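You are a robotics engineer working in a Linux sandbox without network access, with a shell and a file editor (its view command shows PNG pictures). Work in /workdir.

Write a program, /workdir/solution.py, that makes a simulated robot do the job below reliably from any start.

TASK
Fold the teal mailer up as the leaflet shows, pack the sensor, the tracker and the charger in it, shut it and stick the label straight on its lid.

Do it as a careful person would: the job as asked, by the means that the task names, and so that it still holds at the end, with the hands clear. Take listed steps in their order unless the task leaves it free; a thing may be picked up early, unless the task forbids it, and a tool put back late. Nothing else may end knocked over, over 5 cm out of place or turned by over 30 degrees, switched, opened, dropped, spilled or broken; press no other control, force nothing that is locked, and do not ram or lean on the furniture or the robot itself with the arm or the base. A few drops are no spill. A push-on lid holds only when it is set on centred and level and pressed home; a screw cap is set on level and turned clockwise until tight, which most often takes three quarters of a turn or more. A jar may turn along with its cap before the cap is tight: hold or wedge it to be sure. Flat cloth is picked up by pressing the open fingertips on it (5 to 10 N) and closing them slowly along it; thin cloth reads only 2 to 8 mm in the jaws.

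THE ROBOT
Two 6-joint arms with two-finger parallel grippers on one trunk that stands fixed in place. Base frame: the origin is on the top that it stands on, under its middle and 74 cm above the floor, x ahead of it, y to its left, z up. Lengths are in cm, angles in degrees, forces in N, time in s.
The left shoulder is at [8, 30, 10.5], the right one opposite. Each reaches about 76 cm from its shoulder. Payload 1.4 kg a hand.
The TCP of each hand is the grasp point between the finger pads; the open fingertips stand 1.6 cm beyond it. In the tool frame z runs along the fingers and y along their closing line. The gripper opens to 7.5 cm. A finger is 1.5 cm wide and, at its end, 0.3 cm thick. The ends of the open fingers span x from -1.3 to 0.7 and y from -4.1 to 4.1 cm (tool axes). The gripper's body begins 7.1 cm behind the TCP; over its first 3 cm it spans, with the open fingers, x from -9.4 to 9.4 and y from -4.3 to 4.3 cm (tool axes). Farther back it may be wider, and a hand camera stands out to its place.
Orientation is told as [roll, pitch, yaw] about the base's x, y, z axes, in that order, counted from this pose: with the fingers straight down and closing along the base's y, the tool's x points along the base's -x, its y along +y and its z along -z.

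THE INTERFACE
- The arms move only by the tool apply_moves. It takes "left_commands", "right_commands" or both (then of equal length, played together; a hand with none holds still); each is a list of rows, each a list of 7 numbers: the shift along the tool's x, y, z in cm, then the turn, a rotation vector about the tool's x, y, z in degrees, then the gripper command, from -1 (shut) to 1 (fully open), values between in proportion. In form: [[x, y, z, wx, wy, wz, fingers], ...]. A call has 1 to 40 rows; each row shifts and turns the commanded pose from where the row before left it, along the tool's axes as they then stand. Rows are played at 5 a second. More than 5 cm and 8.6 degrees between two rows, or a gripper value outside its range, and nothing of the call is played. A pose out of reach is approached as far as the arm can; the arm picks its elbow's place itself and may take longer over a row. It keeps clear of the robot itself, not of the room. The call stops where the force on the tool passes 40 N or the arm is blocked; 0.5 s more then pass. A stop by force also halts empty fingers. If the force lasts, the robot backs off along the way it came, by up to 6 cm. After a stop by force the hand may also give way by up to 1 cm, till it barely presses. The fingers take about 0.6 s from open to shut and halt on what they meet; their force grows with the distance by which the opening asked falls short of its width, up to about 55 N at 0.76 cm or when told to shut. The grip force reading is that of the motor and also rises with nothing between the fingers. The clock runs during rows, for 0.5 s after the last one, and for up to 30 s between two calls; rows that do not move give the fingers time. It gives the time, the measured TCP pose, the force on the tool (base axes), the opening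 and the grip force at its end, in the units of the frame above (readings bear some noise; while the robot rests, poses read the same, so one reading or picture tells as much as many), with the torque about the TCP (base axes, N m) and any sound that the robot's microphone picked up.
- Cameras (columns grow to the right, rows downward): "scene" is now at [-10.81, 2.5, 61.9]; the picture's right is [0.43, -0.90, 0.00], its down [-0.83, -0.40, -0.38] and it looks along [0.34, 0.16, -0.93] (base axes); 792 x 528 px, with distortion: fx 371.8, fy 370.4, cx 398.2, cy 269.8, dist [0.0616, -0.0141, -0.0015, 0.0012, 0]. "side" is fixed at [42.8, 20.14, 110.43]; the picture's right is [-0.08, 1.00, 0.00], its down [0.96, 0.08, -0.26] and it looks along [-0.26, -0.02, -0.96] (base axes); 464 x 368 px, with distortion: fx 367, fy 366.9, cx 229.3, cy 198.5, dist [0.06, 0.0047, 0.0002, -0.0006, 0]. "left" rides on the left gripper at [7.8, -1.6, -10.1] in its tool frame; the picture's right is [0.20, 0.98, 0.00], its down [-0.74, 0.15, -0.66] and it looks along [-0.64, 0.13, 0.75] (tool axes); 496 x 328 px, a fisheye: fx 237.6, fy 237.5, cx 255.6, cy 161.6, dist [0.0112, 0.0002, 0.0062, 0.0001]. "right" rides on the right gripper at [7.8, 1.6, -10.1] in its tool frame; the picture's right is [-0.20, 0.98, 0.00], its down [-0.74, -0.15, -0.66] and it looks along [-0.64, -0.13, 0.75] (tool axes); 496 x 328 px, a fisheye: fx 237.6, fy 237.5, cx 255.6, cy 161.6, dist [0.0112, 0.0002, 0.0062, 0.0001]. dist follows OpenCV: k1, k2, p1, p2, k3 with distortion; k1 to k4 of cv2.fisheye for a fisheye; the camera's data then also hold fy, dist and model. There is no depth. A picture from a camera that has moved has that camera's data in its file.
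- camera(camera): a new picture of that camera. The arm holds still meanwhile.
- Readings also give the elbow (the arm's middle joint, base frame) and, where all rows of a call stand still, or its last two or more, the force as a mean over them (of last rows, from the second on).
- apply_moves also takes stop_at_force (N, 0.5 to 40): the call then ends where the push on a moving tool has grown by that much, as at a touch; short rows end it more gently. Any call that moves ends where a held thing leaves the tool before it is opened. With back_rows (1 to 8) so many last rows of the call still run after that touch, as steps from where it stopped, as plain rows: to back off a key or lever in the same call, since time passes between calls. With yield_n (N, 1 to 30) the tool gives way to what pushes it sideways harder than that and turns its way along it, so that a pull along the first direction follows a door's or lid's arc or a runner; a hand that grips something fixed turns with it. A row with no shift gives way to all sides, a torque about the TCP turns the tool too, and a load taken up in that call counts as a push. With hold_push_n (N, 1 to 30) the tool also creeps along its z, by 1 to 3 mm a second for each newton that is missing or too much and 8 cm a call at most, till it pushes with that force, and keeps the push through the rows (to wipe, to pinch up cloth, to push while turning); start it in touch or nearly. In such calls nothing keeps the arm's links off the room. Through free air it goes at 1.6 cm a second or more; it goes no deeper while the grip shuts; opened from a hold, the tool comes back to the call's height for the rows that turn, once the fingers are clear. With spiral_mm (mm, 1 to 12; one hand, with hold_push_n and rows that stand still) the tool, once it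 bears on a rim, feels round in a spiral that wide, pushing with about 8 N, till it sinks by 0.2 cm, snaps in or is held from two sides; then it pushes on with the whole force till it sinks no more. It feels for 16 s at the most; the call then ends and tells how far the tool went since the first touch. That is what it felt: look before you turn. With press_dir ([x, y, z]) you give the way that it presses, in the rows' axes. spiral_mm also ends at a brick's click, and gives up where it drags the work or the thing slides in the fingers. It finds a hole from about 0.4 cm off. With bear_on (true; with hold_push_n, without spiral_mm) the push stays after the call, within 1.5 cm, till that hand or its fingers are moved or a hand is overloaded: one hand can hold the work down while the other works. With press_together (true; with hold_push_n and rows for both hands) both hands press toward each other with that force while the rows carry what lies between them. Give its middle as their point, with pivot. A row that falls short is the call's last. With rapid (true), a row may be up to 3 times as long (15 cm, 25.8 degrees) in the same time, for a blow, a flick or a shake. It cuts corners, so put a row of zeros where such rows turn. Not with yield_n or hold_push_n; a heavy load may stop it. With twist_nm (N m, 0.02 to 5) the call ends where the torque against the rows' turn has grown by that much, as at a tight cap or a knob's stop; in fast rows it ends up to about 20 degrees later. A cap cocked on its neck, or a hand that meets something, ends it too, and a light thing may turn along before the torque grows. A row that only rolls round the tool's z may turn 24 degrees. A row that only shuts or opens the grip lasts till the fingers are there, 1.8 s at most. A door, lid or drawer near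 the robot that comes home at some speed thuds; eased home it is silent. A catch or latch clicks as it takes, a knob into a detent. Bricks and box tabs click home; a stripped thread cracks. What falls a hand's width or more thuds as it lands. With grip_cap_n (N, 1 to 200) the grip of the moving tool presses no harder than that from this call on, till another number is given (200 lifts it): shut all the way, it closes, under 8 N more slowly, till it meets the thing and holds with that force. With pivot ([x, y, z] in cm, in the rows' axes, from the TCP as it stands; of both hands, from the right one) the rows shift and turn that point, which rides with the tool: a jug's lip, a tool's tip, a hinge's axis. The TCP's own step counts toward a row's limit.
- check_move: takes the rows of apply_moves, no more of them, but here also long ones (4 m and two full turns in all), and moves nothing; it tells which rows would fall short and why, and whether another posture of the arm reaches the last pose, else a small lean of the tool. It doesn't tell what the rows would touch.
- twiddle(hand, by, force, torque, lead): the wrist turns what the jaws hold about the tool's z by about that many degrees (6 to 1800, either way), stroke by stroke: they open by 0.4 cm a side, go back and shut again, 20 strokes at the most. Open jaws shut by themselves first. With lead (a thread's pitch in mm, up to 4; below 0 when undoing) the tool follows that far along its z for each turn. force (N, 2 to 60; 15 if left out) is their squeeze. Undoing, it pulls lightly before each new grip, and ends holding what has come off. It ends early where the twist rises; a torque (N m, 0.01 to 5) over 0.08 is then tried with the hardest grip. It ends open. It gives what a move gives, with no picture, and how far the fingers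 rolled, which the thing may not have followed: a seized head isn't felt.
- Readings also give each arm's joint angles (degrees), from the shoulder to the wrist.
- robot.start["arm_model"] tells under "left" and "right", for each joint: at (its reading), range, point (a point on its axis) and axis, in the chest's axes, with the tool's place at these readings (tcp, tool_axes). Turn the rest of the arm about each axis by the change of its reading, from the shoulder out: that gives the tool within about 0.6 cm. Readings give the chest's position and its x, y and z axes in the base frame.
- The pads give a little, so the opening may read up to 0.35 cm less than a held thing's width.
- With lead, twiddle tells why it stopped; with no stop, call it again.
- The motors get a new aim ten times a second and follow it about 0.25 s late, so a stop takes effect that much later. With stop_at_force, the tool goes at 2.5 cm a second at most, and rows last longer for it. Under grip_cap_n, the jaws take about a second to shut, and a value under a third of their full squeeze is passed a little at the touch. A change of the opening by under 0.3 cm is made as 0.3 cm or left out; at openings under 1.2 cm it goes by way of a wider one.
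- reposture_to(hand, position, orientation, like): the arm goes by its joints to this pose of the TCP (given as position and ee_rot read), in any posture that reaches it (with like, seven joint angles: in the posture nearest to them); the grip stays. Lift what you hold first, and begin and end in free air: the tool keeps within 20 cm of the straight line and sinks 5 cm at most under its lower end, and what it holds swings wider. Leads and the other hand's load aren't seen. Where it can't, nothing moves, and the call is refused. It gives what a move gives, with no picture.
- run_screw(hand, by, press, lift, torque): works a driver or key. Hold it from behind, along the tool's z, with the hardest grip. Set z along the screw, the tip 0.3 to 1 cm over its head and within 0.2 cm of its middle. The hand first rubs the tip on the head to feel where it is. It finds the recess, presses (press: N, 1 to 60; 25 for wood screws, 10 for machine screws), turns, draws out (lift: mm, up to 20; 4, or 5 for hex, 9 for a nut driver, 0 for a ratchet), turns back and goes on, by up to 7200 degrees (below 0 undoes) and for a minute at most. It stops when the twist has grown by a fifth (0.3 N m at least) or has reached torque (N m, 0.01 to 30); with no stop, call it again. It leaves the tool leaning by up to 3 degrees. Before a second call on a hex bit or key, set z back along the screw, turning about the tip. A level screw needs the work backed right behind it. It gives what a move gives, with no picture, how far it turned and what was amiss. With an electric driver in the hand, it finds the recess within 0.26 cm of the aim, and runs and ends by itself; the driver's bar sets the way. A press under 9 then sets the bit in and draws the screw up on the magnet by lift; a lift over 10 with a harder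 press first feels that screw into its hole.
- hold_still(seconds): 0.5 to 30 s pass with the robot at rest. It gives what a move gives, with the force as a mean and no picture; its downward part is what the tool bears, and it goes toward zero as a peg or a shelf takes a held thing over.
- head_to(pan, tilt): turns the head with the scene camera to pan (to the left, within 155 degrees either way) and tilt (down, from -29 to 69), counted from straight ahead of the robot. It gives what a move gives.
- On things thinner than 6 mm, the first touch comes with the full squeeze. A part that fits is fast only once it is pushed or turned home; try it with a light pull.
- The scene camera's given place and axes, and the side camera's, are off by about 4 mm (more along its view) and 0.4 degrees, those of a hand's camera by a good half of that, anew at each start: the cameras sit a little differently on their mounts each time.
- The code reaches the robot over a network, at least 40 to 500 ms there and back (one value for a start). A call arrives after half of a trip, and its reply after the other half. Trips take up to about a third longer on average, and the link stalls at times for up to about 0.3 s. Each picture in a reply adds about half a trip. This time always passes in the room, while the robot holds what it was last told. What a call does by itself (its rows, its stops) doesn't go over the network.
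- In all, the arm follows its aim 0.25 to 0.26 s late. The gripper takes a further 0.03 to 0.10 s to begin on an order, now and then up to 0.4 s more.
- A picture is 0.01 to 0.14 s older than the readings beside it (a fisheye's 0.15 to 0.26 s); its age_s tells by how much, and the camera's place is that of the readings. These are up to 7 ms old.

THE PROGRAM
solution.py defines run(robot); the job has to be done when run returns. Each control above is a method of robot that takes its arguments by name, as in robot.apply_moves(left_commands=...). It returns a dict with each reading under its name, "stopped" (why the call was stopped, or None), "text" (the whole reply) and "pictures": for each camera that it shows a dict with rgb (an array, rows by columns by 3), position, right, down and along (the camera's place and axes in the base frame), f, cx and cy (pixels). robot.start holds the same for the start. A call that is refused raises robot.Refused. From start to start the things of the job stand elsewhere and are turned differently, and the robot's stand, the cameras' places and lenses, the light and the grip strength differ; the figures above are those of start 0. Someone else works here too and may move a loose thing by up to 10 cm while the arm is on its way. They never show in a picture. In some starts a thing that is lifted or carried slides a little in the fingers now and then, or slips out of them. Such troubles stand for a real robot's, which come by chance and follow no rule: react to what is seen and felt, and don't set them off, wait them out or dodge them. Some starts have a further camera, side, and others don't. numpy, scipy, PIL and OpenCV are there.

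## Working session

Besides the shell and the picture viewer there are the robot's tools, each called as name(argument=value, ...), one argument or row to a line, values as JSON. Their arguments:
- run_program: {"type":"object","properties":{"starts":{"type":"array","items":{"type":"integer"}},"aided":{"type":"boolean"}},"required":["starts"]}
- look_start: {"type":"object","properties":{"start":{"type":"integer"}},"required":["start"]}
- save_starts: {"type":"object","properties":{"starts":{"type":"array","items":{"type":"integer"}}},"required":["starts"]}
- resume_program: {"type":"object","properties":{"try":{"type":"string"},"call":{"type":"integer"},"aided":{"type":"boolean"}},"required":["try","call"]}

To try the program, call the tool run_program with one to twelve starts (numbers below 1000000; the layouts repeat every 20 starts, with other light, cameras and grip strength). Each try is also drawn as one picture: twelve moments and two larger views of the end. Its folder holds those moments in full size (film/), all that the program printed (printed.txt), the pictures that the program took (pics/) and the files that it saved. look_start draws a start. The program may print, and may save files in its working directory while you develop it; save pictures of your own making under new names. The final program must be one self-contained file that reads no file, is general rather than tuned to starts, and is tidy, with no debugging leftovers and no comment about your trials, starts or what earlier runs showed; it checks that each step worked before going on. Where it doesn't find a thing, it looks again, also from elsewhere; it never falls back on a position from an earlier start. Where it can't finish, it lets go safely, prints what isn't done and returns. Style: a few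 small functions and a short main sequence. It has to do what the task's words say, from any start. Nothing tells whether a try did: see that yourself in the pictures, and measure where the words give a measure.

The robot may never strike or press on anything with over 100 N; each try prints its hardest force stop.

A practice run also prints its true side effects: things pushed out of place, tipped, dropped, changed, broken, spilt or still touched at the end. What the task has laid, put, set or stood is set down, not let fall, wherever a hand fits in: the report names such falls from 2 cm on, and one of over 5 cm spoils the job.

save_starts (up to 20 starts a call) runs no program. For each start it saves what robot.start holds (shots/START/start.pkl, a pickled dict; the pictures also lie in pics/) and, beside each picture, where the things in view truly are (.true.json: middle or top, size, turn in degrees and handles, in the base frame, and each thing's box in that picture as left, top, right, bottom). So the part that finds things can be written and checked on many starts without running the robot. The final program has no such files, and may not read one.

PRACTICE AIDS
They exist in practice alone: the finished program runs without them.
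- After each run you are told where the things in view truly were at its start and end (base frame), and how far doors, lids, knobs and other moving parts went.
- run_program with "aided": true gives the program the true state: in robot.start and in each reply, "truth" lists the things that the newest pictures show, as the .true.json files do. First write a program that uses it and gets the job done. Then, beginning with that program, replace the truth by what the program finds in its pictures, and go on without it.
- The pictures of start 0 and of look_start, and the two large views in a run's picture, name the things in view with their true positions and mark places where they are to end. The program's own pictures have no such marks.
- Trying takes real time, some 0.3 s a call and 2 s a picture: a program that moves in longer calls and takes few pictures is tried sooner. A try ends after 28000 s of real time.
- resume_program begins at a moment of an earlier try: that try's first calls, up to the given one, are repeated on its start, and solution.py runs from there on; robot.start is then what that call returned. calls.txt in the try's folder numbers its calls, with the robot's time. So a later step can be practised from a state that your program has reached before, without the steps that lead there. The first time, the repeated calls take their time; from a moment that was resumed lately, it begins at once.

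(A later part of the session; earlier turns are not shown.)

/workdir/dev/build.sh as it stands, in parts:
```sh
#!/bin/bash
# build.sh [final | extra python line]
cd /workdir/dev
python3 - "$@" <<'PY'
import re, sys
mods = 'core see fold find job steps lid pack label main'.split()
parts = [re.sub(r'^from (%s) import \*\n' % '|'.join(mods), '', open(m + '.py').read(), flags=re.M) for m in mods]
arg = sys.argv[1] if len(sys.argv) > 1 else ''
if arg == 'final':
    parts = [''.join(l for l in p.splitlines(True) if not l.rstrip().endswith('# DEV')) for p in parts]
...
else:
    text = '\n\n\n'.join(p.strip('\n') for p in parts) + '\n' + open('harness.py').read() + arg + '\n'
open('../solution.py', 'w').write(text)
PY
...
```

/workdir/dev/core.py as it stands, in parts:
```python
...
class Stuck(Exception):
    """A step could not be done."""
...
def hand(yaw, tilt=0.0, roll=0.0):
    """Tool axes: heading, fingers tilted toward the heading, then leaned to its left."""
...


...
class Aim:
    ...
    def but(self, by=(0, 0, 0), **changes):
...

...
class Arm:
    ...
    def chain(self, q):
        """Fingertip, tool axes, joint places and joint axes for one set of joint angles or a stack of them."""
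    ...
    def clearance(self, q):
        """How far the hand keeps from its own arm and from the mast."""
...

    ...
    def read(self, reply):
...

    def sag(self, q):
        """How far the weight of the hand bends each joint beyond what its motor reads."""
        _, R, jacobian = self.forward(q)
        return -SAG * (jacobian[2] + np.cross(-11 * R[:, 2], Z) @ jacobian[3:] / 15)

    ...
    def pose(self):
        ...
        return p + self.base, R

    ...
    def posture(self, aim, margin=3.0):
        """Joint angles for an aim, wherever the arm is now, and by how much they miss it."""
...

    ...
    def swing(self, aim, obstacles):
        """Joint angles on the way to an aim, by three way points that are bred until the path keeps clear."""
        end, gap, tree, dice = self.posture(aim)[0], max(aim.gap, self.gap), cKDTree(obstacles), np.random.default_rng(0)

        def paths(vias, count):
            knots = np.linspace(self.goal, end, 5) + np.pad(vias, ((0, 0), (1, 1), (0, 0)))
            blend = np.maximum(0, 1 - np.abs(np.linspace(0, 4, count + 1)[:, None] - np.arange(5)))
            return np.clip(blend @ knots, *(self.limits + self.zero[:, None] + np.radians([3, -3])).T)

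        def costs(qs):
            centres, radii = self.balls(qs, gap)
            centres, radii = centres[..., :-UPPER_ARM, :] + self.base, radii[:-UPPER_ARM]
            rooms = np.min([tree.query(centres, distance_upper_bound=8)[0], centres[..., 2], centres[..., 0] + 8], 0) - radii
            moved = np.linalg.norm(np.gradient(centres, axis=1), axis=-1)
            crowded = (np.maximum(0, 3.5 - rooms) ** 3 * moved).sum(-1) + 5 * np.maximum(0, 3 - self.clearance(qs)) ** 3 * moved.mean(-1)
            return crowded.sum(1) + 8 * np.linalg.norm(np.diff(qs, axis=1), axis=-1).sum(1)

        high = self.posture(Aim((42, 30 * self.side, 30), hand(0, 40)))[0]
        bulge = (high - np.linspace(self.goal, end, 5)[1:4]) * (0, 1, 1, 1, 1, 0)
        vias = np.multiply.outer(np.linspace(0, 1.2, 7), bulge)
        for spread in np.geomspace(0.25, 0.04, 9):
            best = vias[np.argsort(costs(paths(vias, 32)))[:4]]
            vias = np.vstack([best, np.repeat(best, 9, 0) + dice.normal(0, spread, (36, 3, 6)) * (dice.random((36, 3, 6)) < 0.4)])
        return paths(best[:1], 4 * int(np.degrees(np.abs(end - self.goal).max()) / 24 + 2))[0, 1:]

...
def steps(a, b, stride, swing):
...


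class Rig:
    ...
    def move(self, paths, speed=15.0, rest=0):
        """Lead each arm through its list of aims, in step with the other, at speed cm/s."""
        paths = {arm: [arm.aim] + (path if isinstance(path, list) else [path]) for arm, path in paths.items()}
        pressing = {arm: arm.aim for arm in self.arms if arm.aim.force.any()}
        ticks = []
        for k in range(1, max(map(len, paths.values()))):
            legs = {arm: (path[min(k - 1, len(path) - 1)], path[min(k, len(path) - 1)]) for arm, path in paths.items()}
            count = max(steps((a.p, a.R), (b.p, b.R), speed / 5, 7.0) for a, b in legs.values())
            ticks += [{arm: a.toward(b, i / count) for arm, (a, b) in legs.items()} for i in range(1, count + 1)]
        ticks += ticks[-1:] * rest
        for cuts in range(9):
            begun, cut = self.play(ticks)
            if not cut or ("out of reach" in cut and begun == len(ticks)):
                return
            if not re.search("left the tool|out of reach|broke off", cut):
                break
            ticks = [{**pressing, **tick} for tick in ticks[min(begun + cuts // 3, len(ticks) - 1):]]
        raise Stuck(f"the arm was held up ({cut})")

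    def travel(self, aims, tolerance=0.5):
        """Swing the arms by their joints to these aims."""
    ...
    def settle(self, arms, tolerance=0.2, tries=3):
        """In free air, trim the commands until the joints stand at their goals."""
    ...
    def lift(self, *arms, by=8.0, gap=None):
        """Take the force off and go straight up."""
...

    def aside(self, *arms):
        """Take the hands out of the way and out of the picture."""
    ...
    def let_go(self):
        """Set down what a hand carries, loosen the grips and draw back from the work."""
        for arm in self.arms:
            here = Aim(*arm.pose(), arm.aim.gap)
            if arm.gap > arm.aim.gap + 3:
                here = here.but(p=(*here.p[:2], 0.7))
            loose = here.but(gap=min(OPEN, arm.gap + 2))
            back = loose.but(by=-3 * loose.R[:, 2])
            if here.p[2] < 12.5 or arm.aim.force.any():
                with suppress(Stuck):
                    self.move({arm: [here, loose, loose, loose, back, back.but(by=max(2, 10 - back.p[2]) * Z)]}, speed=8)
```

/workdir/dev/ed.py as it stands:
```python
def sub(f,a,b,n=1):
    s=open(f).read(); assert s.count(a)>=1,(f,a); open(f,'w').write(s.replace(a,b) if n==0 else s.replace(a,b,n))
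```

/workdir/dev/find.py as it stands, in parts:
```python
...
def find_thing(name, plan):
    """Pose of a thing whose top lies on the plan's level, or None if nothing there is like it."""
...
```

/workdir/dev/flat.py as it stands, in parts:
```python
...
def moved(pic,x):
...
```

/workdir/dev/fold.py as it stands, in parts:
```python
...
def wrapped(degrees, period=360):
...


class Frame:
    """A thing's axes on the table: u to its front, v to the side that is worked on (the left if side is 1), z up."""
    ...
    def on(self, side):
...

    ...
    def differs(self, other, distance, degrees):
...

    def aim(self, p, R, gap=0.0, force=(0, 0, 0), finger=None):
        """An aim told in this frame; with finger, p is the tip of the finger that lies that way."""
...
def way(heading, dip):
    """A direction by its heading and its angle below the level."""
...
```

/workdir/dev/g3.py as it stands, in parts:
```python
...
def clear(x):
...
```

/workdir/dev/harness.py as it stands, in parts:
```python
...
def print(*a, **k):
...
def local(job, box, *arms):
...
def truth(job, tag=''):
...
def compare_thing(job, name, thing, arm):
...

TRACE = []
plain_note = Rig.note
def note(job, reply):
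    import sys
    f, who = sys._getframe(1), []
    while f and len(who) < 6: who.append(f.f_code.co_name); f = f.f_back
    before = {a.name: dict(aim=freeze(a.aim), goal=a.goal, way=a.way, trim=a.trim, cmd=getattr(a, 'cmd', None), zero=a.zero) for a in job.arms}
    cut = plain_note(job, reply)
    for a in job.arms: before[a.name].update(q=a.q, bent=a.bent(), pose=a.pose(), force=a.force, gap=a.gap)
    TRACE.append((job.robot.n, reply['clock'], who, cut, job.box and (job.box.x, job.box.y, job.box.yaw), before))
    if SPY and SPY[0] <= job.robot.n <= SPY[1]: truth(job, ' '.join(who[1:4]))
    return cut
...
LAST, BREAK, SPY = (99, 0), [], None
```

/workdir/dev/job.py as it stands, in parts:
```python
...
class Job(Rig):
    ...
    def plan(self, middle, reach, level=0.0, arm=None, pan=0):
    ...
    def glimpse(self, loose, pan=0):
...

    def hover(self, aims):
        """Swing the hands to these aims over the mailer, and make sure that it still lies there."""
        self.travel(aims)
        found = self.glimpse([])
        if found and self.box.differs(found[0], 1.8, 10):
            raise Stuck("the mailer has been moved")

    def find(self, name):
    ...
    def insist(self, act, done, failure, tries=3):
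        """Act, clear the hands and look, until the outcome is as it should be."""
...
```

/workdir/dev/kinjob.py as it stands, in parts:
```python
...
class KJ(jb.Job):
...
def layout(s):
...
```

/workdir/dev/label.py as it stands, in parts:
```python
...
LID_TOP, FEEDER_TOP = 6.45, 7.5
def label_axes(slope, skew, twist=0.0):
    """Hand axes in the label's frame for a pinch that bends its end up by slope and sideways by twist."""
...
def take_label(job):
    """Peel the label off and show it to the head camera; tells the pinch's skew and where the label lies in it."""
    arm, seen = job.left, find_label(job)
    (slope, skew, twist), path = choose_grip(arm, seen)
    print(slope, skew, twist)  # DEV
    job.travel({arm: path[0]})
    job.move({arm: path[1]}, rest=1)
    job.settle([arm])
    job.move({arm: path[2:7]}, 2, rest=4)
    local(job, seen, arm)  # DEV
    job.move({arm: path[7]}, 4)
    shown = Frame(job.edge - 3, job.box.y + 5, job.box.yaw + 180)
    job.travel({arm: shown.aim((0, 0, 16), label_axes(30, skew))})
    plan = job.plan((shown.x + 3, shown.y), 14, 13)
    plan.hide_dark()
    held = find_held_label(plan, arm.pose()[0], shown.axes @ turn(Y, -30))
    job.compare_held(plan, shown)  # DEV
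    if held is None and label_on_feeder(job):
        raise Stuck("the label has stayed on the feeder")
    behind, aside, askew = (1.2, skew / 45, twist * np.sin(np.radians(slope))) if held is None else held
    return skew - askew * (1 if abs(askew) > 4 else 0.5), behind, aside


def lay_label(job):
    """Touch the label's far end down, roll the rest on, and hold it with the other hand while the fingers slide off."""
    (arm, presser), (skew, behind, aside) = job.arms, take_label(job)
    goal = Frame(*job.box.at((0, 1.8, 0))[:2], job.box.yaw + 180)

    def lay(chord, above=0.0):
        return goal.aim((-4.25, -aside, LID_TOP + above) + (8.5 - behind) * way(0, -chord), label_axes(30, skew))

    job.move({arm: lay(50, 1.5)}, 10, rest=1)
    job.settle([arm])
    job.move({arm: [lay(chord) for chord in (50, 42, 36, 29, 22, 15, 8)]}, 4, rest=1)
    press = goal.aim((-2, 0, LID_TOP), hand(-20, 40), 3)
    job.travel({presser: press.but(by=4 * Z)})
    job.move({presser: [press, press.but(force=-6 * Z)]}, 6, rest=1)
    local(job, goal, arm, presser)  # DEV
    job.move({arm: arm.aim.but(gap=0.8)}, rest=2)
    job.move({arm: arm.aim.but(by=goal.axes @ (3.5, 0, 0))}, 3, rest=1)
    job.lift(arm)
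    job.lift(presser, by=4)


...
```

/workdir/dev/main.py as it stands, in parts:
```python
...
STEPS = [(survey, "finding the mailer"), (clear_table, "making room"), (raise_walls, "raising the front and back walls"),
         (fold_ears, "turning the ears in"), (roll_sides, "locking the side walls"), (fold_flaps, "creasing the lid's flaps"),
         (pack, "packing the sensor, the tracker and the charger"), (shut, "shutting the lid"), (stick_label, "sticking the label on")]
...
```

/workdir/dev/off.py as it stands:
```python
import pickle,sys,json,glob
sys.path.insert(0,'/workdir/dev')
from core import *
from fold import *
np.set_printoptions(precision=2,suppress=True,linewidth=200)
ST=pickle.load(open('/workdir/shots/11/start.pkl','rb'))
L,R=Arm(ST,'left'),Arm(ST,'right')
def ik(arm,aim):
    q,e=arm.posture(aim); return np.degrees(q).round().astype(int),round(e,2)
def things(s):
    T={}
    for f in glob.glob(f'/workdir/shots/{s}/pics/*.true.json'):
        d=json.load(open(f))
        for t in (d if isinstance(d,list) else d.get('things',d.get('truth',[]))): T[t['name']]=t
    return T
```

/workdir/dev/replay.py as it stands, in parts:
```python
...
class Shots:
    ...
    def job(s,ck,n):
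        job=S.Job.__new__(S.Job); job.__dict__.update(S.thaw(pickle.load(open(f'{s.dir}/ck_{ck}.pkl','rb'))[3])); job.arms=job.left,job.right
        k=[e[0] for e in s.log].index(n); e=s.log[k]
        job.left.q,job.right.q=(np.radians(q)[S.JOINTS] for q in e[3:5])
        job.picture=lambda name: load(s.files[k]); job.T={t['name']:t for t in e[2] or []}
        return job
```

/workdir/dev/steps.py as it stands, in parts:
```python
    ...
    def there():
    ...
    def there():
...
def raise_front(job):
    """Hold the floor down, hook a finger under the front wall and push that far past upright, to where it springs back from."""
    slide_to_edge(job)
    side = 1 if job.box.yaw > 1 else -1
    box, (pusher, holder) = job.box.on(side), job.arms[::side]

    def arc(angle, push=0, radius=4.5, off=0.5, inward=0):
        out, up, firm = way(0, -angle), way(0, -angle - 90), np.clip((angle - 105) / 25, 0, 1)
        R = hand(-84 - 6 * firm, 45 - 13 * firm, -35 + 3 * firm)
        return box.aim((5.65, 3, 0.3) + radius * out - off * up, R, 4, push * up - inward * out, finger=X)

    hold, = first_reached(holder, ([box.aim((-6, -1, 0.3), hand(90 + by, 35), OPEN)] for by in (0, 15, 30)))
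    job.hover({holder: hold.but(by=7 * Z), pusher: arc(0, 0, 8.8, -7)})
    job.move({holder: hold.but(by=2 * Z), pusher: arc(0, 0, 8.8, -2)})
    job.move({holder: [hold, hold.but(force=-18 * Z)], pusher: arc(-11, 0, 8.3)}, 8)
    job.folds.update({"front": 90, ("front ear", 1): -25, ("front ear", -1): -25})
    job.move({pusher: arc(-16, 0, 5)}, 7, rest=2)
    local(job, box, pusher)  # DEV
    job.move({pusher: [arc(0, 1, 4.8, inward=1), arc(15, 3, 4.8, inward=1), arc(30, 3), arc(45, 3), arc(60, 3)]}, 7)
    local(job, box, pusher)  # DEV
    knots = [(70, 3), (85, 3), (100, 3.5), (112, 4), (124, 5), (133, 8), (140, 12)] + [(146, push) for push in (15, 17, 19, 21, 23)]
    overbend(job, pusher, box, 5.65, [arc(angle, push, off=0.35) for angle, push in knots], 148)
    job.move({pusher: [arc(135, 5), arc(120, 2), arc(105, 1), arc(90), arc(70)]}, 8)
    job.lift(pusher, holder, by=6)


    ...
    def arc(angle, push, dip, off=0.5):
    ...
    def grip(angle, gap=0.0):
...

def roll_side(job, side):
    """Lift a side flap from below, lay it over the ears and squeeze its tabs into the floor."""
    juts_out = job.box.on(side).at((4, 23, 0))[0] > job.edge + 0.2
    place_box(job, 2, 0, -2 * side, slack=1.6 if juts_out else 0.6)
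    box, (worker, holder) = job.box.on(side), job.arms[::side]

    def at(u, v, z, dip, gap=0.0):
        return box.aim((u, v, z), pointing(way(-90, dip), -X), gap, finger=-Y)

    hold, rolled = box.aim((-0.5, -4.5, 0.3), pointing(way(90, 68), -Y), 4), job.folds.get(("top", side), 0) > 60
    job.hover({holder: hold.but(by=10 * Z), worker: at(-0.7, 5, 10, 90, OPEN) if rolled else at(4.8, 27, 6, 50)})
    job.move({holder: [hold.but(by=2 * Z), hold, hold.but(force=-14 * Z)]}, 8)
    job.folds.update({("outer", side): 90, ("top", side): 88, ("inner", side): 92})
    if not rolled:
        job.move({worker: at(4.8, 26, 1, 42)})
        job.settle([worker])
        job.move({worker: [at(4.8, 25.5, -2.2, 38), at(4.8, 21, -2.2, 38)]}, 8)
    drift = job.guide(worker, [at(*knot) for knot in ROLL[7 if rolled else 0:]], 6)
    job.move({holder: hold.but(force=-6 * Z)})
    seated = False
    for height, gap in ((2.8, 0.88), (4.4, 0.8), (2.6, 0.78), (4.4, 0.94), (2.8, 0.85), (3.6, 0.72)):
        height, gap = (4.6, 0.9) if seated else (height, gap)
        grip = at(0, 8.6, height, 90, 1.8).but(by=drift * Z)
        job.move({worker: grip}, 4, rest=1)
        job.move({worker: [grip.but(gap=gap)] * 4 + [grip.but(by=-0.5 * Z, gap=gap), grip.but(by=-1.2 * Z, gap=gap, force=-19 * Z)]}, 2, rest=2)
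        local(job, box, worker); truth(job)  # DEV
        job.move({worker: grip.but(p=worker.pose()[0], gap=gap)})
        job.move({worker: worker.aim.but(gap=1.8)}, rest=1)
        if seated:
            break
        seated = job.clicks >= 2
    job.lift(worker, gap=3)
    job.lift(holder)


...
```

```bash
cd /workdir; for s in 11 9 16 19 3 1 5 17 18 22 24 27; do echo "$s $(grep -A1 ' arc ' runs/049_start$s/log.txt | grep -v '^--' | sed 's/aim.*//; s/  */ /g' | tr '\n' ' ')"; done | cut -c1-260; for s in 11 9 16 19 3 1 5 17 18 22 24 27; do echo "$s $(grep -B1 '== 2\.' runs/049_start$s/log.txt | grep -o '\(front\|back\) [0-9]*/[0-9]*' | tr '\n' ' ') | $(grep -h 'out of reach\|left the tool' runs/049_start$s/log.txt | awk '{print $2 ($0~/reach/?"r":"h")}' | tr '\n' ' ')"; done
```

```text
11  arc 49/4.1 62/4.0 95/3.9 110/5.6 132/5.6 136/5.6 143/5.5 152/5.5  122 240.3 r   arc 25/5.3 32/5.0 48/4.9 76/4.8 97/4.9 111/5.0 135/5.1 145/5.1 151/5.2 156/5.1 163/5.2 167/5.3  157 316.1 l  
9  arc 57/4.3 67/4.2 93/4.1 103/4.0 128/5.0 136/4.9 143/4.9 151/5.0  110 252.4 l   arc 26/5.4 32/5.0 48/4.7 74/4.8 97/4.9 112/4.8 135/5.0 147/5.0 154/5.1 158/5.1 163/5.2 168/5.2  147 337.5 l  
16  arc 49/4.1 64/4.0 96/3.8 110/5.9 132/6.0 136/5.9 143/5.7 151/5.7  97 226.9 r   arc 26/5.4 31/5.1 47/4.9 74/4.8 97/4.7 112/4.7 136/4.9 145/4.8 153/4.9 159/4.9 167/5.1  129 310.6 l  
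19  arc 49/4.0 63/4.0 97/3.9 109/5.0 128/5.0 136/5.0 143/5.1 150/5.1  105 256.3 r   arc 27/5.7 34/5.3 46/4.3 75/4.3 96/4.4 110/4.4 134/4.6 147/4.6 154/4.7 159/4.8 165/4.9 170/5.0  138 341.1 l  
3  arc 43/4.2 62/4.1 100/3.8 112/5.9 133/6.0 135/5.9 144/5.7 151/5.7  101 199.1 r   arc 26/5.7 33/5.0 46/4.5 76/4.5 96/4.5 110/4.5 133/4.7 145/4.7 153/4.8 157/4.9 163/5.0 168/5.0  133 274.1 l  
1  arc 54/4.2 70/4.2 92/4.0 100/4.0 130/5.0 135/5.0 142/5.0 149/5.0  111 220.1 l   arc 27/6.0 32/4.7 44/4.4 75/4.6 98/4.9 112/5.0 133/5.2 144/5.2 151/5.2 155/5.2 159/5.2 165/5.3 166/5.3  155 320.9 l  
5  arc 50/3.9 62/3.9 96/3.8 109/6.0 134/6.1 137/6.0 146/5.9 151/5.8  104 201.8 r   arc 25/5.4 31/5.0 48/4.8 76/4.7 97/4.9 111/4.9 135/5.0 146/5.0 152/5.1 157/5.1 162/5.2 168/5.2  137 276.6 l  
17  arc 56/3.9 63/3.9 91/3.9 102/3.9 127/5.5 135/5.4 141/5.3 149/5.4  103 210.4 l   arc 24/6.0 29/4.8 51/4.5 76/4.5 96/4.5 112/4.7 135/4.8 146/4.8 153/4.9 157/4.9 163/5.1 168/5.1  140 291.9 l  
18  arc 57/4.1 71/4.1 92/4.0 100/4.0 125/4.8 137/4.9 142/4.8 150/4.9  104 224.4 l   arc 27/5.7 31/4.8 47/4.6 74/4.6 96/4.6 110/4.6 134/4.8 146/4.8 153/4.9 158/4.9 164/5.0 169/5.2  151 338.2 l  
22  arc 49/4.2 65/4.1 93/4.1 111/5.4 131/5.4 137/5.4 145/5.4 151/5.3  122 253.7 r   arc 26/5.5 32/5.2 49/4.8 73/4.8 99/4.9 112/4.9 135/5.1 148/5.2 155/5.3 159/5.3 161/5.3 163/5.4 167/5.4  157 334.2 l  
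24  arc 49/4.1 61/3.9 97/3.8 109/5.7 132/5.4 137/5.5 143/5.4 150/5.3  116 250.1 r   arc 26/5.6 32/5.1 47/4.6 74/4.6 96/4.6 112/4.6 135/4.8 146/4.8 153/4.8 158/4.9 167/5.0  148 327.4 l  
27  arc 48/3.7 62/3.6 90/3.5 109/5.9 145/6.5 146/6.5 180/4.8  113 253.2 r   arc 53/3.7 84/3.6 93/3.6 103/5.1 127/4.9 135/5.0 141/4.8 148/4.8 150/4.7  134 302.3 r   arc 26/5.3 34/4.9 48/4.7 73/4.8 97/5.0 112/5.1 135/5.3 147/5.3 154/5.4 158/5.4 160/5.5 163/5.5 1
11 front 98/96 front 82/81 back 90/90  | 239h 241h 242h 281h 
9 front 96/95 front 83/82 back 90/90  | 228h 232h 236h 265h 
16 front 98/96 front 83/82 back 90/90  | 211h 213h 219h 248h 250h 
19 front 97/95 front 80/79 back 90/90  | 240h 296h 298h 
3 front 98/96 front 82/81 back 89/90  | 216h 252h 254h 260h 
1 front 97/95 front 80/79 back 90/90  | 238h 275h 
5 front 98/96 front 83/81 back 89/90  | 222h 
17 front 96/94 front 83/82 back 89/90  | 258h 452r 454r 
18 front 93/92 front 84/83 back 89/90  | 234h 236h 242h 272h 
22 front 97/96 front 84/84 back 89/89  | 240h 276h 
24 front 97/96 front 83/82 back 90/90  | 70r 231h 233h 234h 274h 
27 front 97/95 front 84/84 back 90/89  | 252h 254h 265h 294h 
```

```bash
cd /workdir/dev; cat > /tmp/e3.py <<'EOF'
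from ed import sub
sub('core.py', '''            count = max(steps((a.p, a.R), (b.p, b.R), speed / 5, 7.0) for a, b in legs.values())
''', '''            count = max(max(steps((a.p, a.R), (b.p, b.R), speed / 5, 7.0), int(np.linalg.norm(b.force - a.force) / 4)) for a, b in legs.values())
''')
sub('steps.py', '''def roll_side(job, side):
    """Lift a side flap from below, lay it over the ears and squeeze its tabs into the floor."""
    juts_out = job.box.on(side).at((4, 23, 0))[0] > job.edge + 0.2
''', '''def stroke_down(job, arm, grip):
    """Close to this grip on a doubled wall and push down; tells whether the fingers slid along it."""
    job.move({arm: grip.but(gap=1.8)}, 4, rest=1)
    job.move({arm: [grip] * 4 + [grip.but(by=-0.5 * Z), grip.but(by=-1.2 * Z, force=-18 * Z)]}, 2, rest=2)
    local(job, job.box, arm); truth(job)  # DEV
    low = grip.but(p=arm.pose()[0])
    job.move({arm: low})
    job.move({arm: low.but(gap=1.8)}, rest=1)
    return low.p[2] < grip.p[2] - 2


def roll_side(job, side):
    """Lift a side flap from below, lay it over the ears and squeeze its tabs into the floor."""
    juts_out = job.box.on(side).at((3.85, 33, 0))[0] > job.edge + 0.8
''')
s = open('steps.py').read()
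a, b = s.index("    seated = False\n"), s.index("    job.lift(worker, gap=3)\n")
s = s[:a] + '''    for height, gap in ((2.8, 0.88), (4.4, 0.8), (2.6, 0.78), (4.4, 0.94), (2.8, 0.85), (3.6, 0.72)):
        stroke_down(job, worker, at(0, 8.6, height + drift[2], 90, 1.8).but(gap=gap))
        if job.clicks >= 2:
            break
    for gap in (0.9, 0.96, 1.02):
        if stroke_down(job, worker, at(0, 8.6, 4.6 + drift[2], 90, 1.8).but(gap=gap)):
            break
''' + s[b:]
open('steps.py', 'w').write(s)
sub('steps.py', "[arc(angle, push, off=0.35) for angle, push in knots]", "[arc(angle, push, np.interp(angle, [100, 135], [4, 4.7]), 0.35) for angle, push in knots]")
sub('label.py', "askew * (1 if abs(askew) > 4 else 0.5)", "askew * (1 if abs(askew) > 7 else 0.6)")
s = open('label.py').read()
a = s.index("def lay_label(job):")
s = s[:a] + '''def on_label(label, u):
    return label.aim((u, 0, LID_TOP), hand(-20, 40), 3)


def dab(job, label):
    """Press the label on with the right hand, spot by spot."""
    for u in (-0.7, 0.6, 1.8, 3, 3.9, -2.2, -3.4):
        touch = on_label(label, u)
        above = touch.but(by=1.2 * Z)
        job.move({job.right: [above, above, touch] + [touch.but(force=-7 * Z)] * 4}, 6)
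        local(job, label, job.right)  # DEV
        job.move({job.right: [touch, above]}, 6)
    job.lift(job.right, by=4)


def label_place(box):
    """Where the leaflet shows the label, with u toward the lid's hinge."""
    return Frame(*box.at((0, 1.8, 0))[:2], box.yaw + 180)


def lay_label(job):
    """Touch the label's far end down, roll the rest on, and hold it with the other hand while the fingers slide off."""
    (arm, presser), (skew, behind, aside) = job.arms, take_label(job)
    job.box = job.moved() or job.box
    goal = label_place(job.box)

    def lay(chord, above=0.0):
        return goal.aim((-4.25, -aside, LID_TOP + above) + (8.5 - behind) * way(0, -chord), label_axes(30, skew))

    job.move({arm: lay(50, 1.5)}, 10, rest=1)
    job.settle([arm])
    job.move({arm: [lay(chord) for chord in (50, 42, 36, 29, 22, 15, 8)]}, 4, rest=1)
    press = on_label(goal, -2)
    job.travel({presser: press.but(by=4 * Z)})
    job.move({presser: [press, press.but(force=-6 * Z)]}, 6, rest=1)
    local(job, goal, arm, presser)  # DEV
    job.move({arm: arm.aim.but(gap=0.8)}, rest=2)
    job.move({arm: arm.aim.but(by=goal.axes @ (3.5, 0, 0))}, 3, rest=1)
    job.lift(arm)
    job.aside(arm)
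    job.lift(presser, by=1.2)
    dab(job, goal)


def label_on_lid(job):
    label, goal = find_thing("label", job.plan((job.box.x, job.box.y), 16, LID_TOP)), label_place(job.box)
    job.compare_thing("label", label, None)  # DEV
    return label and Frame(label.x, label.y, goal.yaw + wrapped(label.yaw - goal.yaw, 180))


def stick_label(job):
    """Lay the label on the lid, and press it on once more if it has come to lie beside its place."""
    job.insist(lambda: lay_label(job), lambda: label_on_lid(job), "the label is not on the lid")
    label = label_on_lid(job)
    if label and label.differs(label_place(job.box), 1.5, 7):
        job.travel({job.right: on_label(label, 0).but(by=4 * Z)})
        dab(job, label)
        job.aside()
    if not label or label.differs(label_place(job.box), 4, 7):
        raise Stuck("the label does not lie straight on the lid")
'''
open('label.py', 'w').write(s)
sub('job.py', '''    def hover(self, aims):
        """Swing the hands to these aims over the mailer, and make sure that it still lies there."""
        self.travel(aims)
        found = self.glimpse([])
        if found and self.box.differs(found[0], 1.8, 10):
            raise Stuck("the mailer has been moved")
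''', '''    def moved(self):
        """The mailer's new pose, if a glimpse past the hands shows that it has one."""
        found = self.glimpse([])
        return found[0] if found and self.box.differs(found[0], 1.8, 10) else None

    def hover(self, aims):
        """Swing the hands to these aims over the mailer, and make sure that it still lies there."""
        self.travel(aims)
        if self.moved():
            raise Stuck("the mailer has been moved")
''')
sub('harness.py', '''    if SPY and SPY[0]''', '''    if time.time() - REAL[0] > 60: print('  SLOW', job.robot.n, who[2], round(time.time() - REAL[0]))
    REAL[0] = time.time()
    if SPY and SPY[0]''')
sub('harness.py', "TRACE = []\n", "TRACE, REAL = [], [time.time()]\n")
sub('replay.py', "lambda name:", "lambda *a, **k:")
EOF
PYTHONPATH=. python3 /tmp/e3.py; python3 kinjob.py 16 3 7 2>&1 | tail -32; grep -h -A2 '^  H' ../runs/049_start*/log.txt | head -1
```

```text
## layout 16
   draw [ 7.  -9.6  1.8] [14.83 -2.23  0.  ]
  clear_table 357
  raise_walls 474 rz=-0.2@84 arms=1.1@107 lz=-2.5@326 lob=-1.4@357
  fold_ears 740 rob=-0.3@630 lob=-0.3@297
  roll_sides 358 rz=-2.5@214 lz=-2.5@35 arms=0.3@63 rob=-0.0@27 lob=-0.1@204
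  fold_flaps 636 lmiss=-1.7@464 lJ4=1.5@463 arms=1.2@202 lob=-1.1@447 rmiss=-1.7@213 rJ4=1.5@212 rob=-0.6@279
  pack 364 rob=-0.5@249
  shut 159 rclr=0.9@52 lob=-1.2@69
  stick_label 320 lclr=0.3@68 lTob=1.0@46 arms=3.3@157 lob=-0.2@135
## layout 3
   draw [  2.4 -13.5   1.8] [14.96  1.09  0.  ]
   draw [ 11.38 -12.85   1.8 ] [11.62  0.85  0.  ]
  clear_table 391 rJ4=2.3@298
  raise_walls 486 rz=-0.2@92 arms=1.1@115 lz=-2.5@338 lob=-1.4@369
  fold_ears 740 rob=-0.3@630 lob=-0.3@297
  roll_sides 358 rz=-2.5@214 lz=-2.5@35 arms=0.3@63 rob=-0.0@27 lob=-0.1@204
  fold_flaps 636 lmiss=-1.7@464 lJ4=1.5@463 arms=1.2@202 lob=-1.1@447 rmiss=-1.7@213 rJ4=1.5@212 rob=-0.6@279
  pack 432 rob=-0.5@270
  shut 175 lob=-1.4@57
  stick_label 310 lclr=0.3@50 lTob=1.2@41 arms=4.0@149
## layout 7
   draw [  0.7 -12.3   1.8] [15.   0.2  0. ]
  clear_table 351 rmiss=-0.4@180 rJ4=1.5@180
  raise_walls 493 rz=-0.2@96 arms=1.1@119 lmiss=-0.7@287 lJ4=1.5@287 lz=-2.5@345 lob=-1.2@447
  fold_ears 740 rob=-0.3@630 lob=-0.3@297
  roll_sides 358 rz=-2.5@214 lz=-2.5@35 arms=0.3@63 rob=-0.0@27 lob=-0.1@204
  fold_flaps 636 lmiss=-1.7@464 lJ4=1.5@463 arms=1.2@202 lob=-1.1@447 rmiss=-1.7@213 rJ4=1.5@212 rob=-0.6@279
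  pack 432 rob=-0.5@270
  shut 175 lob=-1.4@57
  stick_label 352 lJ4=2.3@50 lTob=0.8@48
  H 489 [ 0.5 -0.4  2.2  2.9] 0.3 true [-2.6 -0.5 -1.9] 2 35
```

```bash
cd /workdir/dev; cat > u9.py <<'EOF'
from kinjob import *
orig=KJ.travel
def travel(s,aims,*a,**k):
    rec=[]; op=s.play
    def play(ticks,**o):
        rec.extend(t[s.right].p for t in ticks if s.right in t); return op(ticks,**o)
    s.play=play; orig(s,aims,*a,**k); del s.play
    if s.right in aims and aims[s.right].gap==0 and s.carrying and len(rec)>3:
        P=np.array(rec); print('    carry',P[0].round(),P[-1].round(),'max x',P[:,0].max().round(1),'max z',P[:,2].max().round(1),'min y',P[:,1].min().round())
KJ.travel=travel
for s in map(int,sys.argv[1:]):
    j=layout(s); print('## layout',s)
    for step,_ in main.STEPS[1:7]:
        j.carrying=step.__name__ in ('clear_table','pack')
        step(j)
EOF
python3 u9.py 16 3 9 | grep -v draw
```

```text
## layout 16
    carry [ 27. -14.   6.] [ 21. -32.   5.] max x 28.9 max z 12.6 min y -32.0
    carry [ 18. -16.   6.] [ 30. -35.   5.] max x 29.8 max z 5.7 min y -35.0
    carry [ 23. -13.  10.] [ 33. -34.  13.] max x 33.0 max z 13.0 min y -34.0
    carry [ 17. -12.   5.] [ 30. -28.   5.] max x 29.8 max z 5.5 min y -28.0
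    carry [ 20. -31.  10.] [31. -6. 10.] max x 39.9 max z 25.3 min y -32.0
    carry [ 30. -27.  10.] [21. -7. 10.] max x 29.8 max z 9.8 min y -27.0
    carry [ 30. -33.  10.] [26. -6. 10.] max x 32.1 max z 9.9 min y -33.0
## layout 3
    carry [ 24. -14.   5.] [ 21. -32.   5.] max x 33.6 max z 21.1 min y -35.0
    carry [ 13. -13.   6.] [ 30. -35.   5.] max x 29.8 max z 5.7 min y -35.0
    carry [ 19. -13.  10.] [ 33. -34.  13.] max x 33.0 max z 13.0 min y -34.0
    carry [ 24. -13.  10.] [ 33. -34.  13.] max x 33.0 max z 13.0 min y -34.0
    carry [ 19. -13.   5.] [ 30. -28.   5.] max x 29.8 max z 5.5 min y -28.0
    carry [ 21. -31.  10.] [30. -3. 10.] max x 36.4 max z 16.7 min y -31.0
    carry [ 30. -27.  10.] [22. -9. 10.] max x 30.3 max z 10.6 min y -27.0
    carry [ 30. -34.  10.] [26. -6. 10.] max x 31.9 max z 10.0 min y -34.0
## layout 9
    carry [ 27. -13.   5.] [ 21. -32.   5.] max x 26.8 max z 15.4 min y -32.0
    carry [ 19. -16.   6.] [ 30. -35.   5.] max x 29.8 max z 5.7 min y -35.0
    carry [ 19. -13.  10.] [ 33. -34.  13.] max x 33.0 max z 13.0 min y -34.0
    carry [ 13. -13.   6.] [ 30. -28.   5.] max x 29.8 max z 10.3 min y -28.0
    carry [ 21. -31.  10.] [30. -3. 10.] max x 36.4 max z 16.7 min y -31.0
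    carry [ 30. -27.  10.] [22. -9. 10.] max x 30.3 max z 10.6 min y -27.0
    carry [ 30. -34.  10.] [26. -6. 10.] max x 31.9 max z 10.0 min y -34.0
```

```bash
cd /workdir/dev; grep -B7 -A6 'not in the fingers' ../runs/046_start8/log.txt | cut -c1-170 | head -30; cat > /tmp/e4.py <<'EOF'
from ed import sub
sub('core.py', '''        """Joint angles on the way to an aim, by three way points that are bred until the path keeps clear."""
''', '''        """Joint angles on the way to an aim, by three way points that are bred until the path keeps clear and a load keeps low."""
''')
sub('core.py', '''            return crowded.sum(1) + 8''', '''            if self.laden():
                tips = self.chain(qs)[0][..., ::2]
                crowded += (np.maximum(0, tips - np.maximum(tips[:, :1], tips[:, -1:]) - 1.5) ** 2).sum(-1) * 20 * moved.mean(-1)
            return crowded.sum(1) + 8''')
sub('core.py', '''    def sag(self, q):''', '''    def laden(self):
        return self.gap > self.aim.gap + 3

    def sag(self, q):''')
sub('core.py', "            if arm.gap > arm.aim.gap + 3:\n", "            if arm.laden():\n")
sub('u9.py', "'min y',P[:,1].min().round())", "'clr',round(min(s.right.clearance(s.right.posture(a)[0]) for a in AA),1),'ob',round(s.w['rTob'][0],1))")
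sub('u9.py', "rec=[]; op=s.play", "rec=[]; AA=[]; op=s.play; s.w={}")
sub('u9.py', "return op(ticks,**o)", "AA.extend(t[s.right] for t in ticks if s.right in t); return op(ticks,**o)")
EOF
PYTHONPATH=. python3 /tmp/e4.py; python3 u9.py 16 3 9 19 | grep -v draw | grep -v '33. -34'
```

```text
  l 58 102.8 [0.9] [24.9 21.   4.9] err [-0.  -0.1 -0.1]
  F 59 tracker scene [ 29.7 -35.   -1.8] err [-0.  -0.3 -0.8] z 0.9 tilt 0 
== 1.2 the tracker lies in the way call 60 t 106.7 cpu 16
  F 61 charger scene [ 13.1  -0.7 131.4] err [-0.3 -0.2  0.4] z 0.9 tilt 0 
  F 65 charger right [ 13.4  -0.7 130.8] err [ 0.  -0.2 -0.2] z 0.9 tilt 0 
    70 123.9 charger r aim [13.4 -0.7  0.5] err [-0.1  0.4  0.5] [ 1. -0. -0.] F [ 1. -0.  6.] w 4.3
     ! 72 126.2 stopped: stopped in row 1 (right hand): the held thing left the tool; the commanded pose is now the
Starting this step again: the charger is not in the fingers.
  l 78 141.0 [0.9] [24.9 21.   4.9] err [-0.  -0.1 -0.1]
  AGAIN 2 the charger lies in the way
  F 79 charger scene [ 13.8   0.3 139.7] err [-0.3 -0.2 -0.3] z 0.9 tilt 0 
  F 82 charger right [ 14.1   0.2 139.6] err [ 0.  -0.3 -0.4] z 0.9 tilt 0 
    84 156.3 charger r aim [14.1  0.2  0.5] err [0.1 0.2 0.1] [ 1. -0.  1.] F [-2. -0.  4.] w 4.3
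    89 169.1 down r aim [ 29.6 -28.    0.5] err [-0.4  0.  -0.3] [ 0.  1. -0.] F [0. 1. 6.] w 4.3
## layout 16
    carry [ 27. -15.   5.] [ 21. -32.   5.] max x 26.5 max z 7.0 clr 2.2 ob 9.3
    carry [ 18. -16.   6.] [ 30. -35.   5.] max x 29.8 max z 5.7 clr 4.2 ob 9.8
    carry [ 17. -12.   5.] [ 30. -28.   5.] max x 29.8 max z 5.5 clr 3.5 ob 7.6
    carry [ 20. -32.  10.] [31. -6. 10.] max x 31.0 max z 10.4 clr 2.5 ob 3.0
    carry [ 30. -27.  10.] [21. -7. 10.] max x 29.8 max z 9.8 clr 5.8 ob 3.2
    carry [ 30. -34.   9.] [26. -6. 10.] max x 30.8 max z 10.0 clr 5.7 ob 3.2
## layout 3
    carry [ 24. -13.   5.] [ 21. -32.   5.] max x 24.8 max z 5.9 clr 2.2 ob 10.2
    carry [ 13. -13.   6.] [ 30. -35.   5.] max x 29.8 max z 5.7 clr 3.8 ob 9.4
    carry [ 19. -13.   5.] [ 30. -28.   5.] max x 29.8 max z 5.5 clr 3.4 ob 10.3
    carry [ 20. -32.   9.] [30. -3. 10.] max x 30.1 max z 10.4 clr 2.6 ob 3.2
    carry [ 30. -27.  10.] [22. -9. 10.] max x 30.3 max z 10.6 clr 5.9 ob 3.2
    carry [ 30. -34.   9.] [26. -6. 10.] max x 30.1 max z 10.6 clr 5.6 ob 3.2
## layout 9
    carry [ 27. -14.   6.] [ 21. -32.   5.] max x 26.9 max z 6.6 clr 2.2 ob 9.2
    carry [ 19. -16.   6.] [ 30. -35.   5.] max x 29.8 max z 5.7 clr 4.1 ob 10.5
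    carry [ 13. -12.   6.] [ 30. -28.   5.] max x 29.8 max z 6.3 clr 4.0 ob 7.3
    carry [ 20. -32.   9.] [30. -3. 10.] max x 30.1 max z 10.4 clr 2.6 ob 3.2
    carry [ 30. -27.  10.] [22. -9. 10.] max x 30.3 max z 10.6 clr 5.9 ob 3.2
    carry [ 30. -34.   9.] [26. -6. 10.] max x 30.1 max z 10.6 clr 5.6 ob 3.2
## layout 19
    carry [23. -7.  6.] [ 21. -32.   5.] max x 24.1 max z 6.7 clr 2.2 ob 8.6
    carry [ 24. -16.   5.] [ 30. -35.   5.] max x 29.8 max z 5.5 clr 4.4 ob 14.6
    carry [ 18. -12.   6.] [ 30. -28.   6.] max x 29.8 max z 5.5 clr 4.4 ob 8.6
    carry [ 20. -32.   9.] [30. -3. 10.] max x 30.1 max z 10.4 clr 2.6 ob 3.2
    carry [ 30. -27.  10.] [22. -9. 10.] max x 30.3 max z 10.6 clr 5.9 ob 3.2
    carry [ 30. -34.   9.] [26. -6. 10.] max x 30.1 max z 10.6 clr 5.6 ob 3.2
```

```bash
cd /workdir/dev; ./build.sh; python3 kinjob.py 2 2>&1 | tail -9
```

```text
1784 solution.py
   draw [  1.8 -13.3   1.8] [14.91 -1.67  0.  ]
  clear_table 389
  raise_walls 477 rmiss=-2.5@47 rz=-0.2@94 arms=1.1@117 lz=-2.5@329 lob=-1.4@360
  fold_ears 740 rob=-0.3@630 lob=-0.3@297
  roll_sides 358 rz=-2.5@214 lz=-2.5@35 arms=0.3@63 rob=-0.0@27 lob=-0.1@204
  fold_flaps 636 lmiss=-1.7@464 lJ4=1.5@463 arms=1.2@202 lob=-1.1@447 rmiss=-1.7@213 rJ4=1.5@212 rob=-0.6@279
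  pack 421 rob=-0.5@264
  shut 175 lob=-1.4@57
  stick_label 321 lclr=0.4@64 lTob=1.1@41
```

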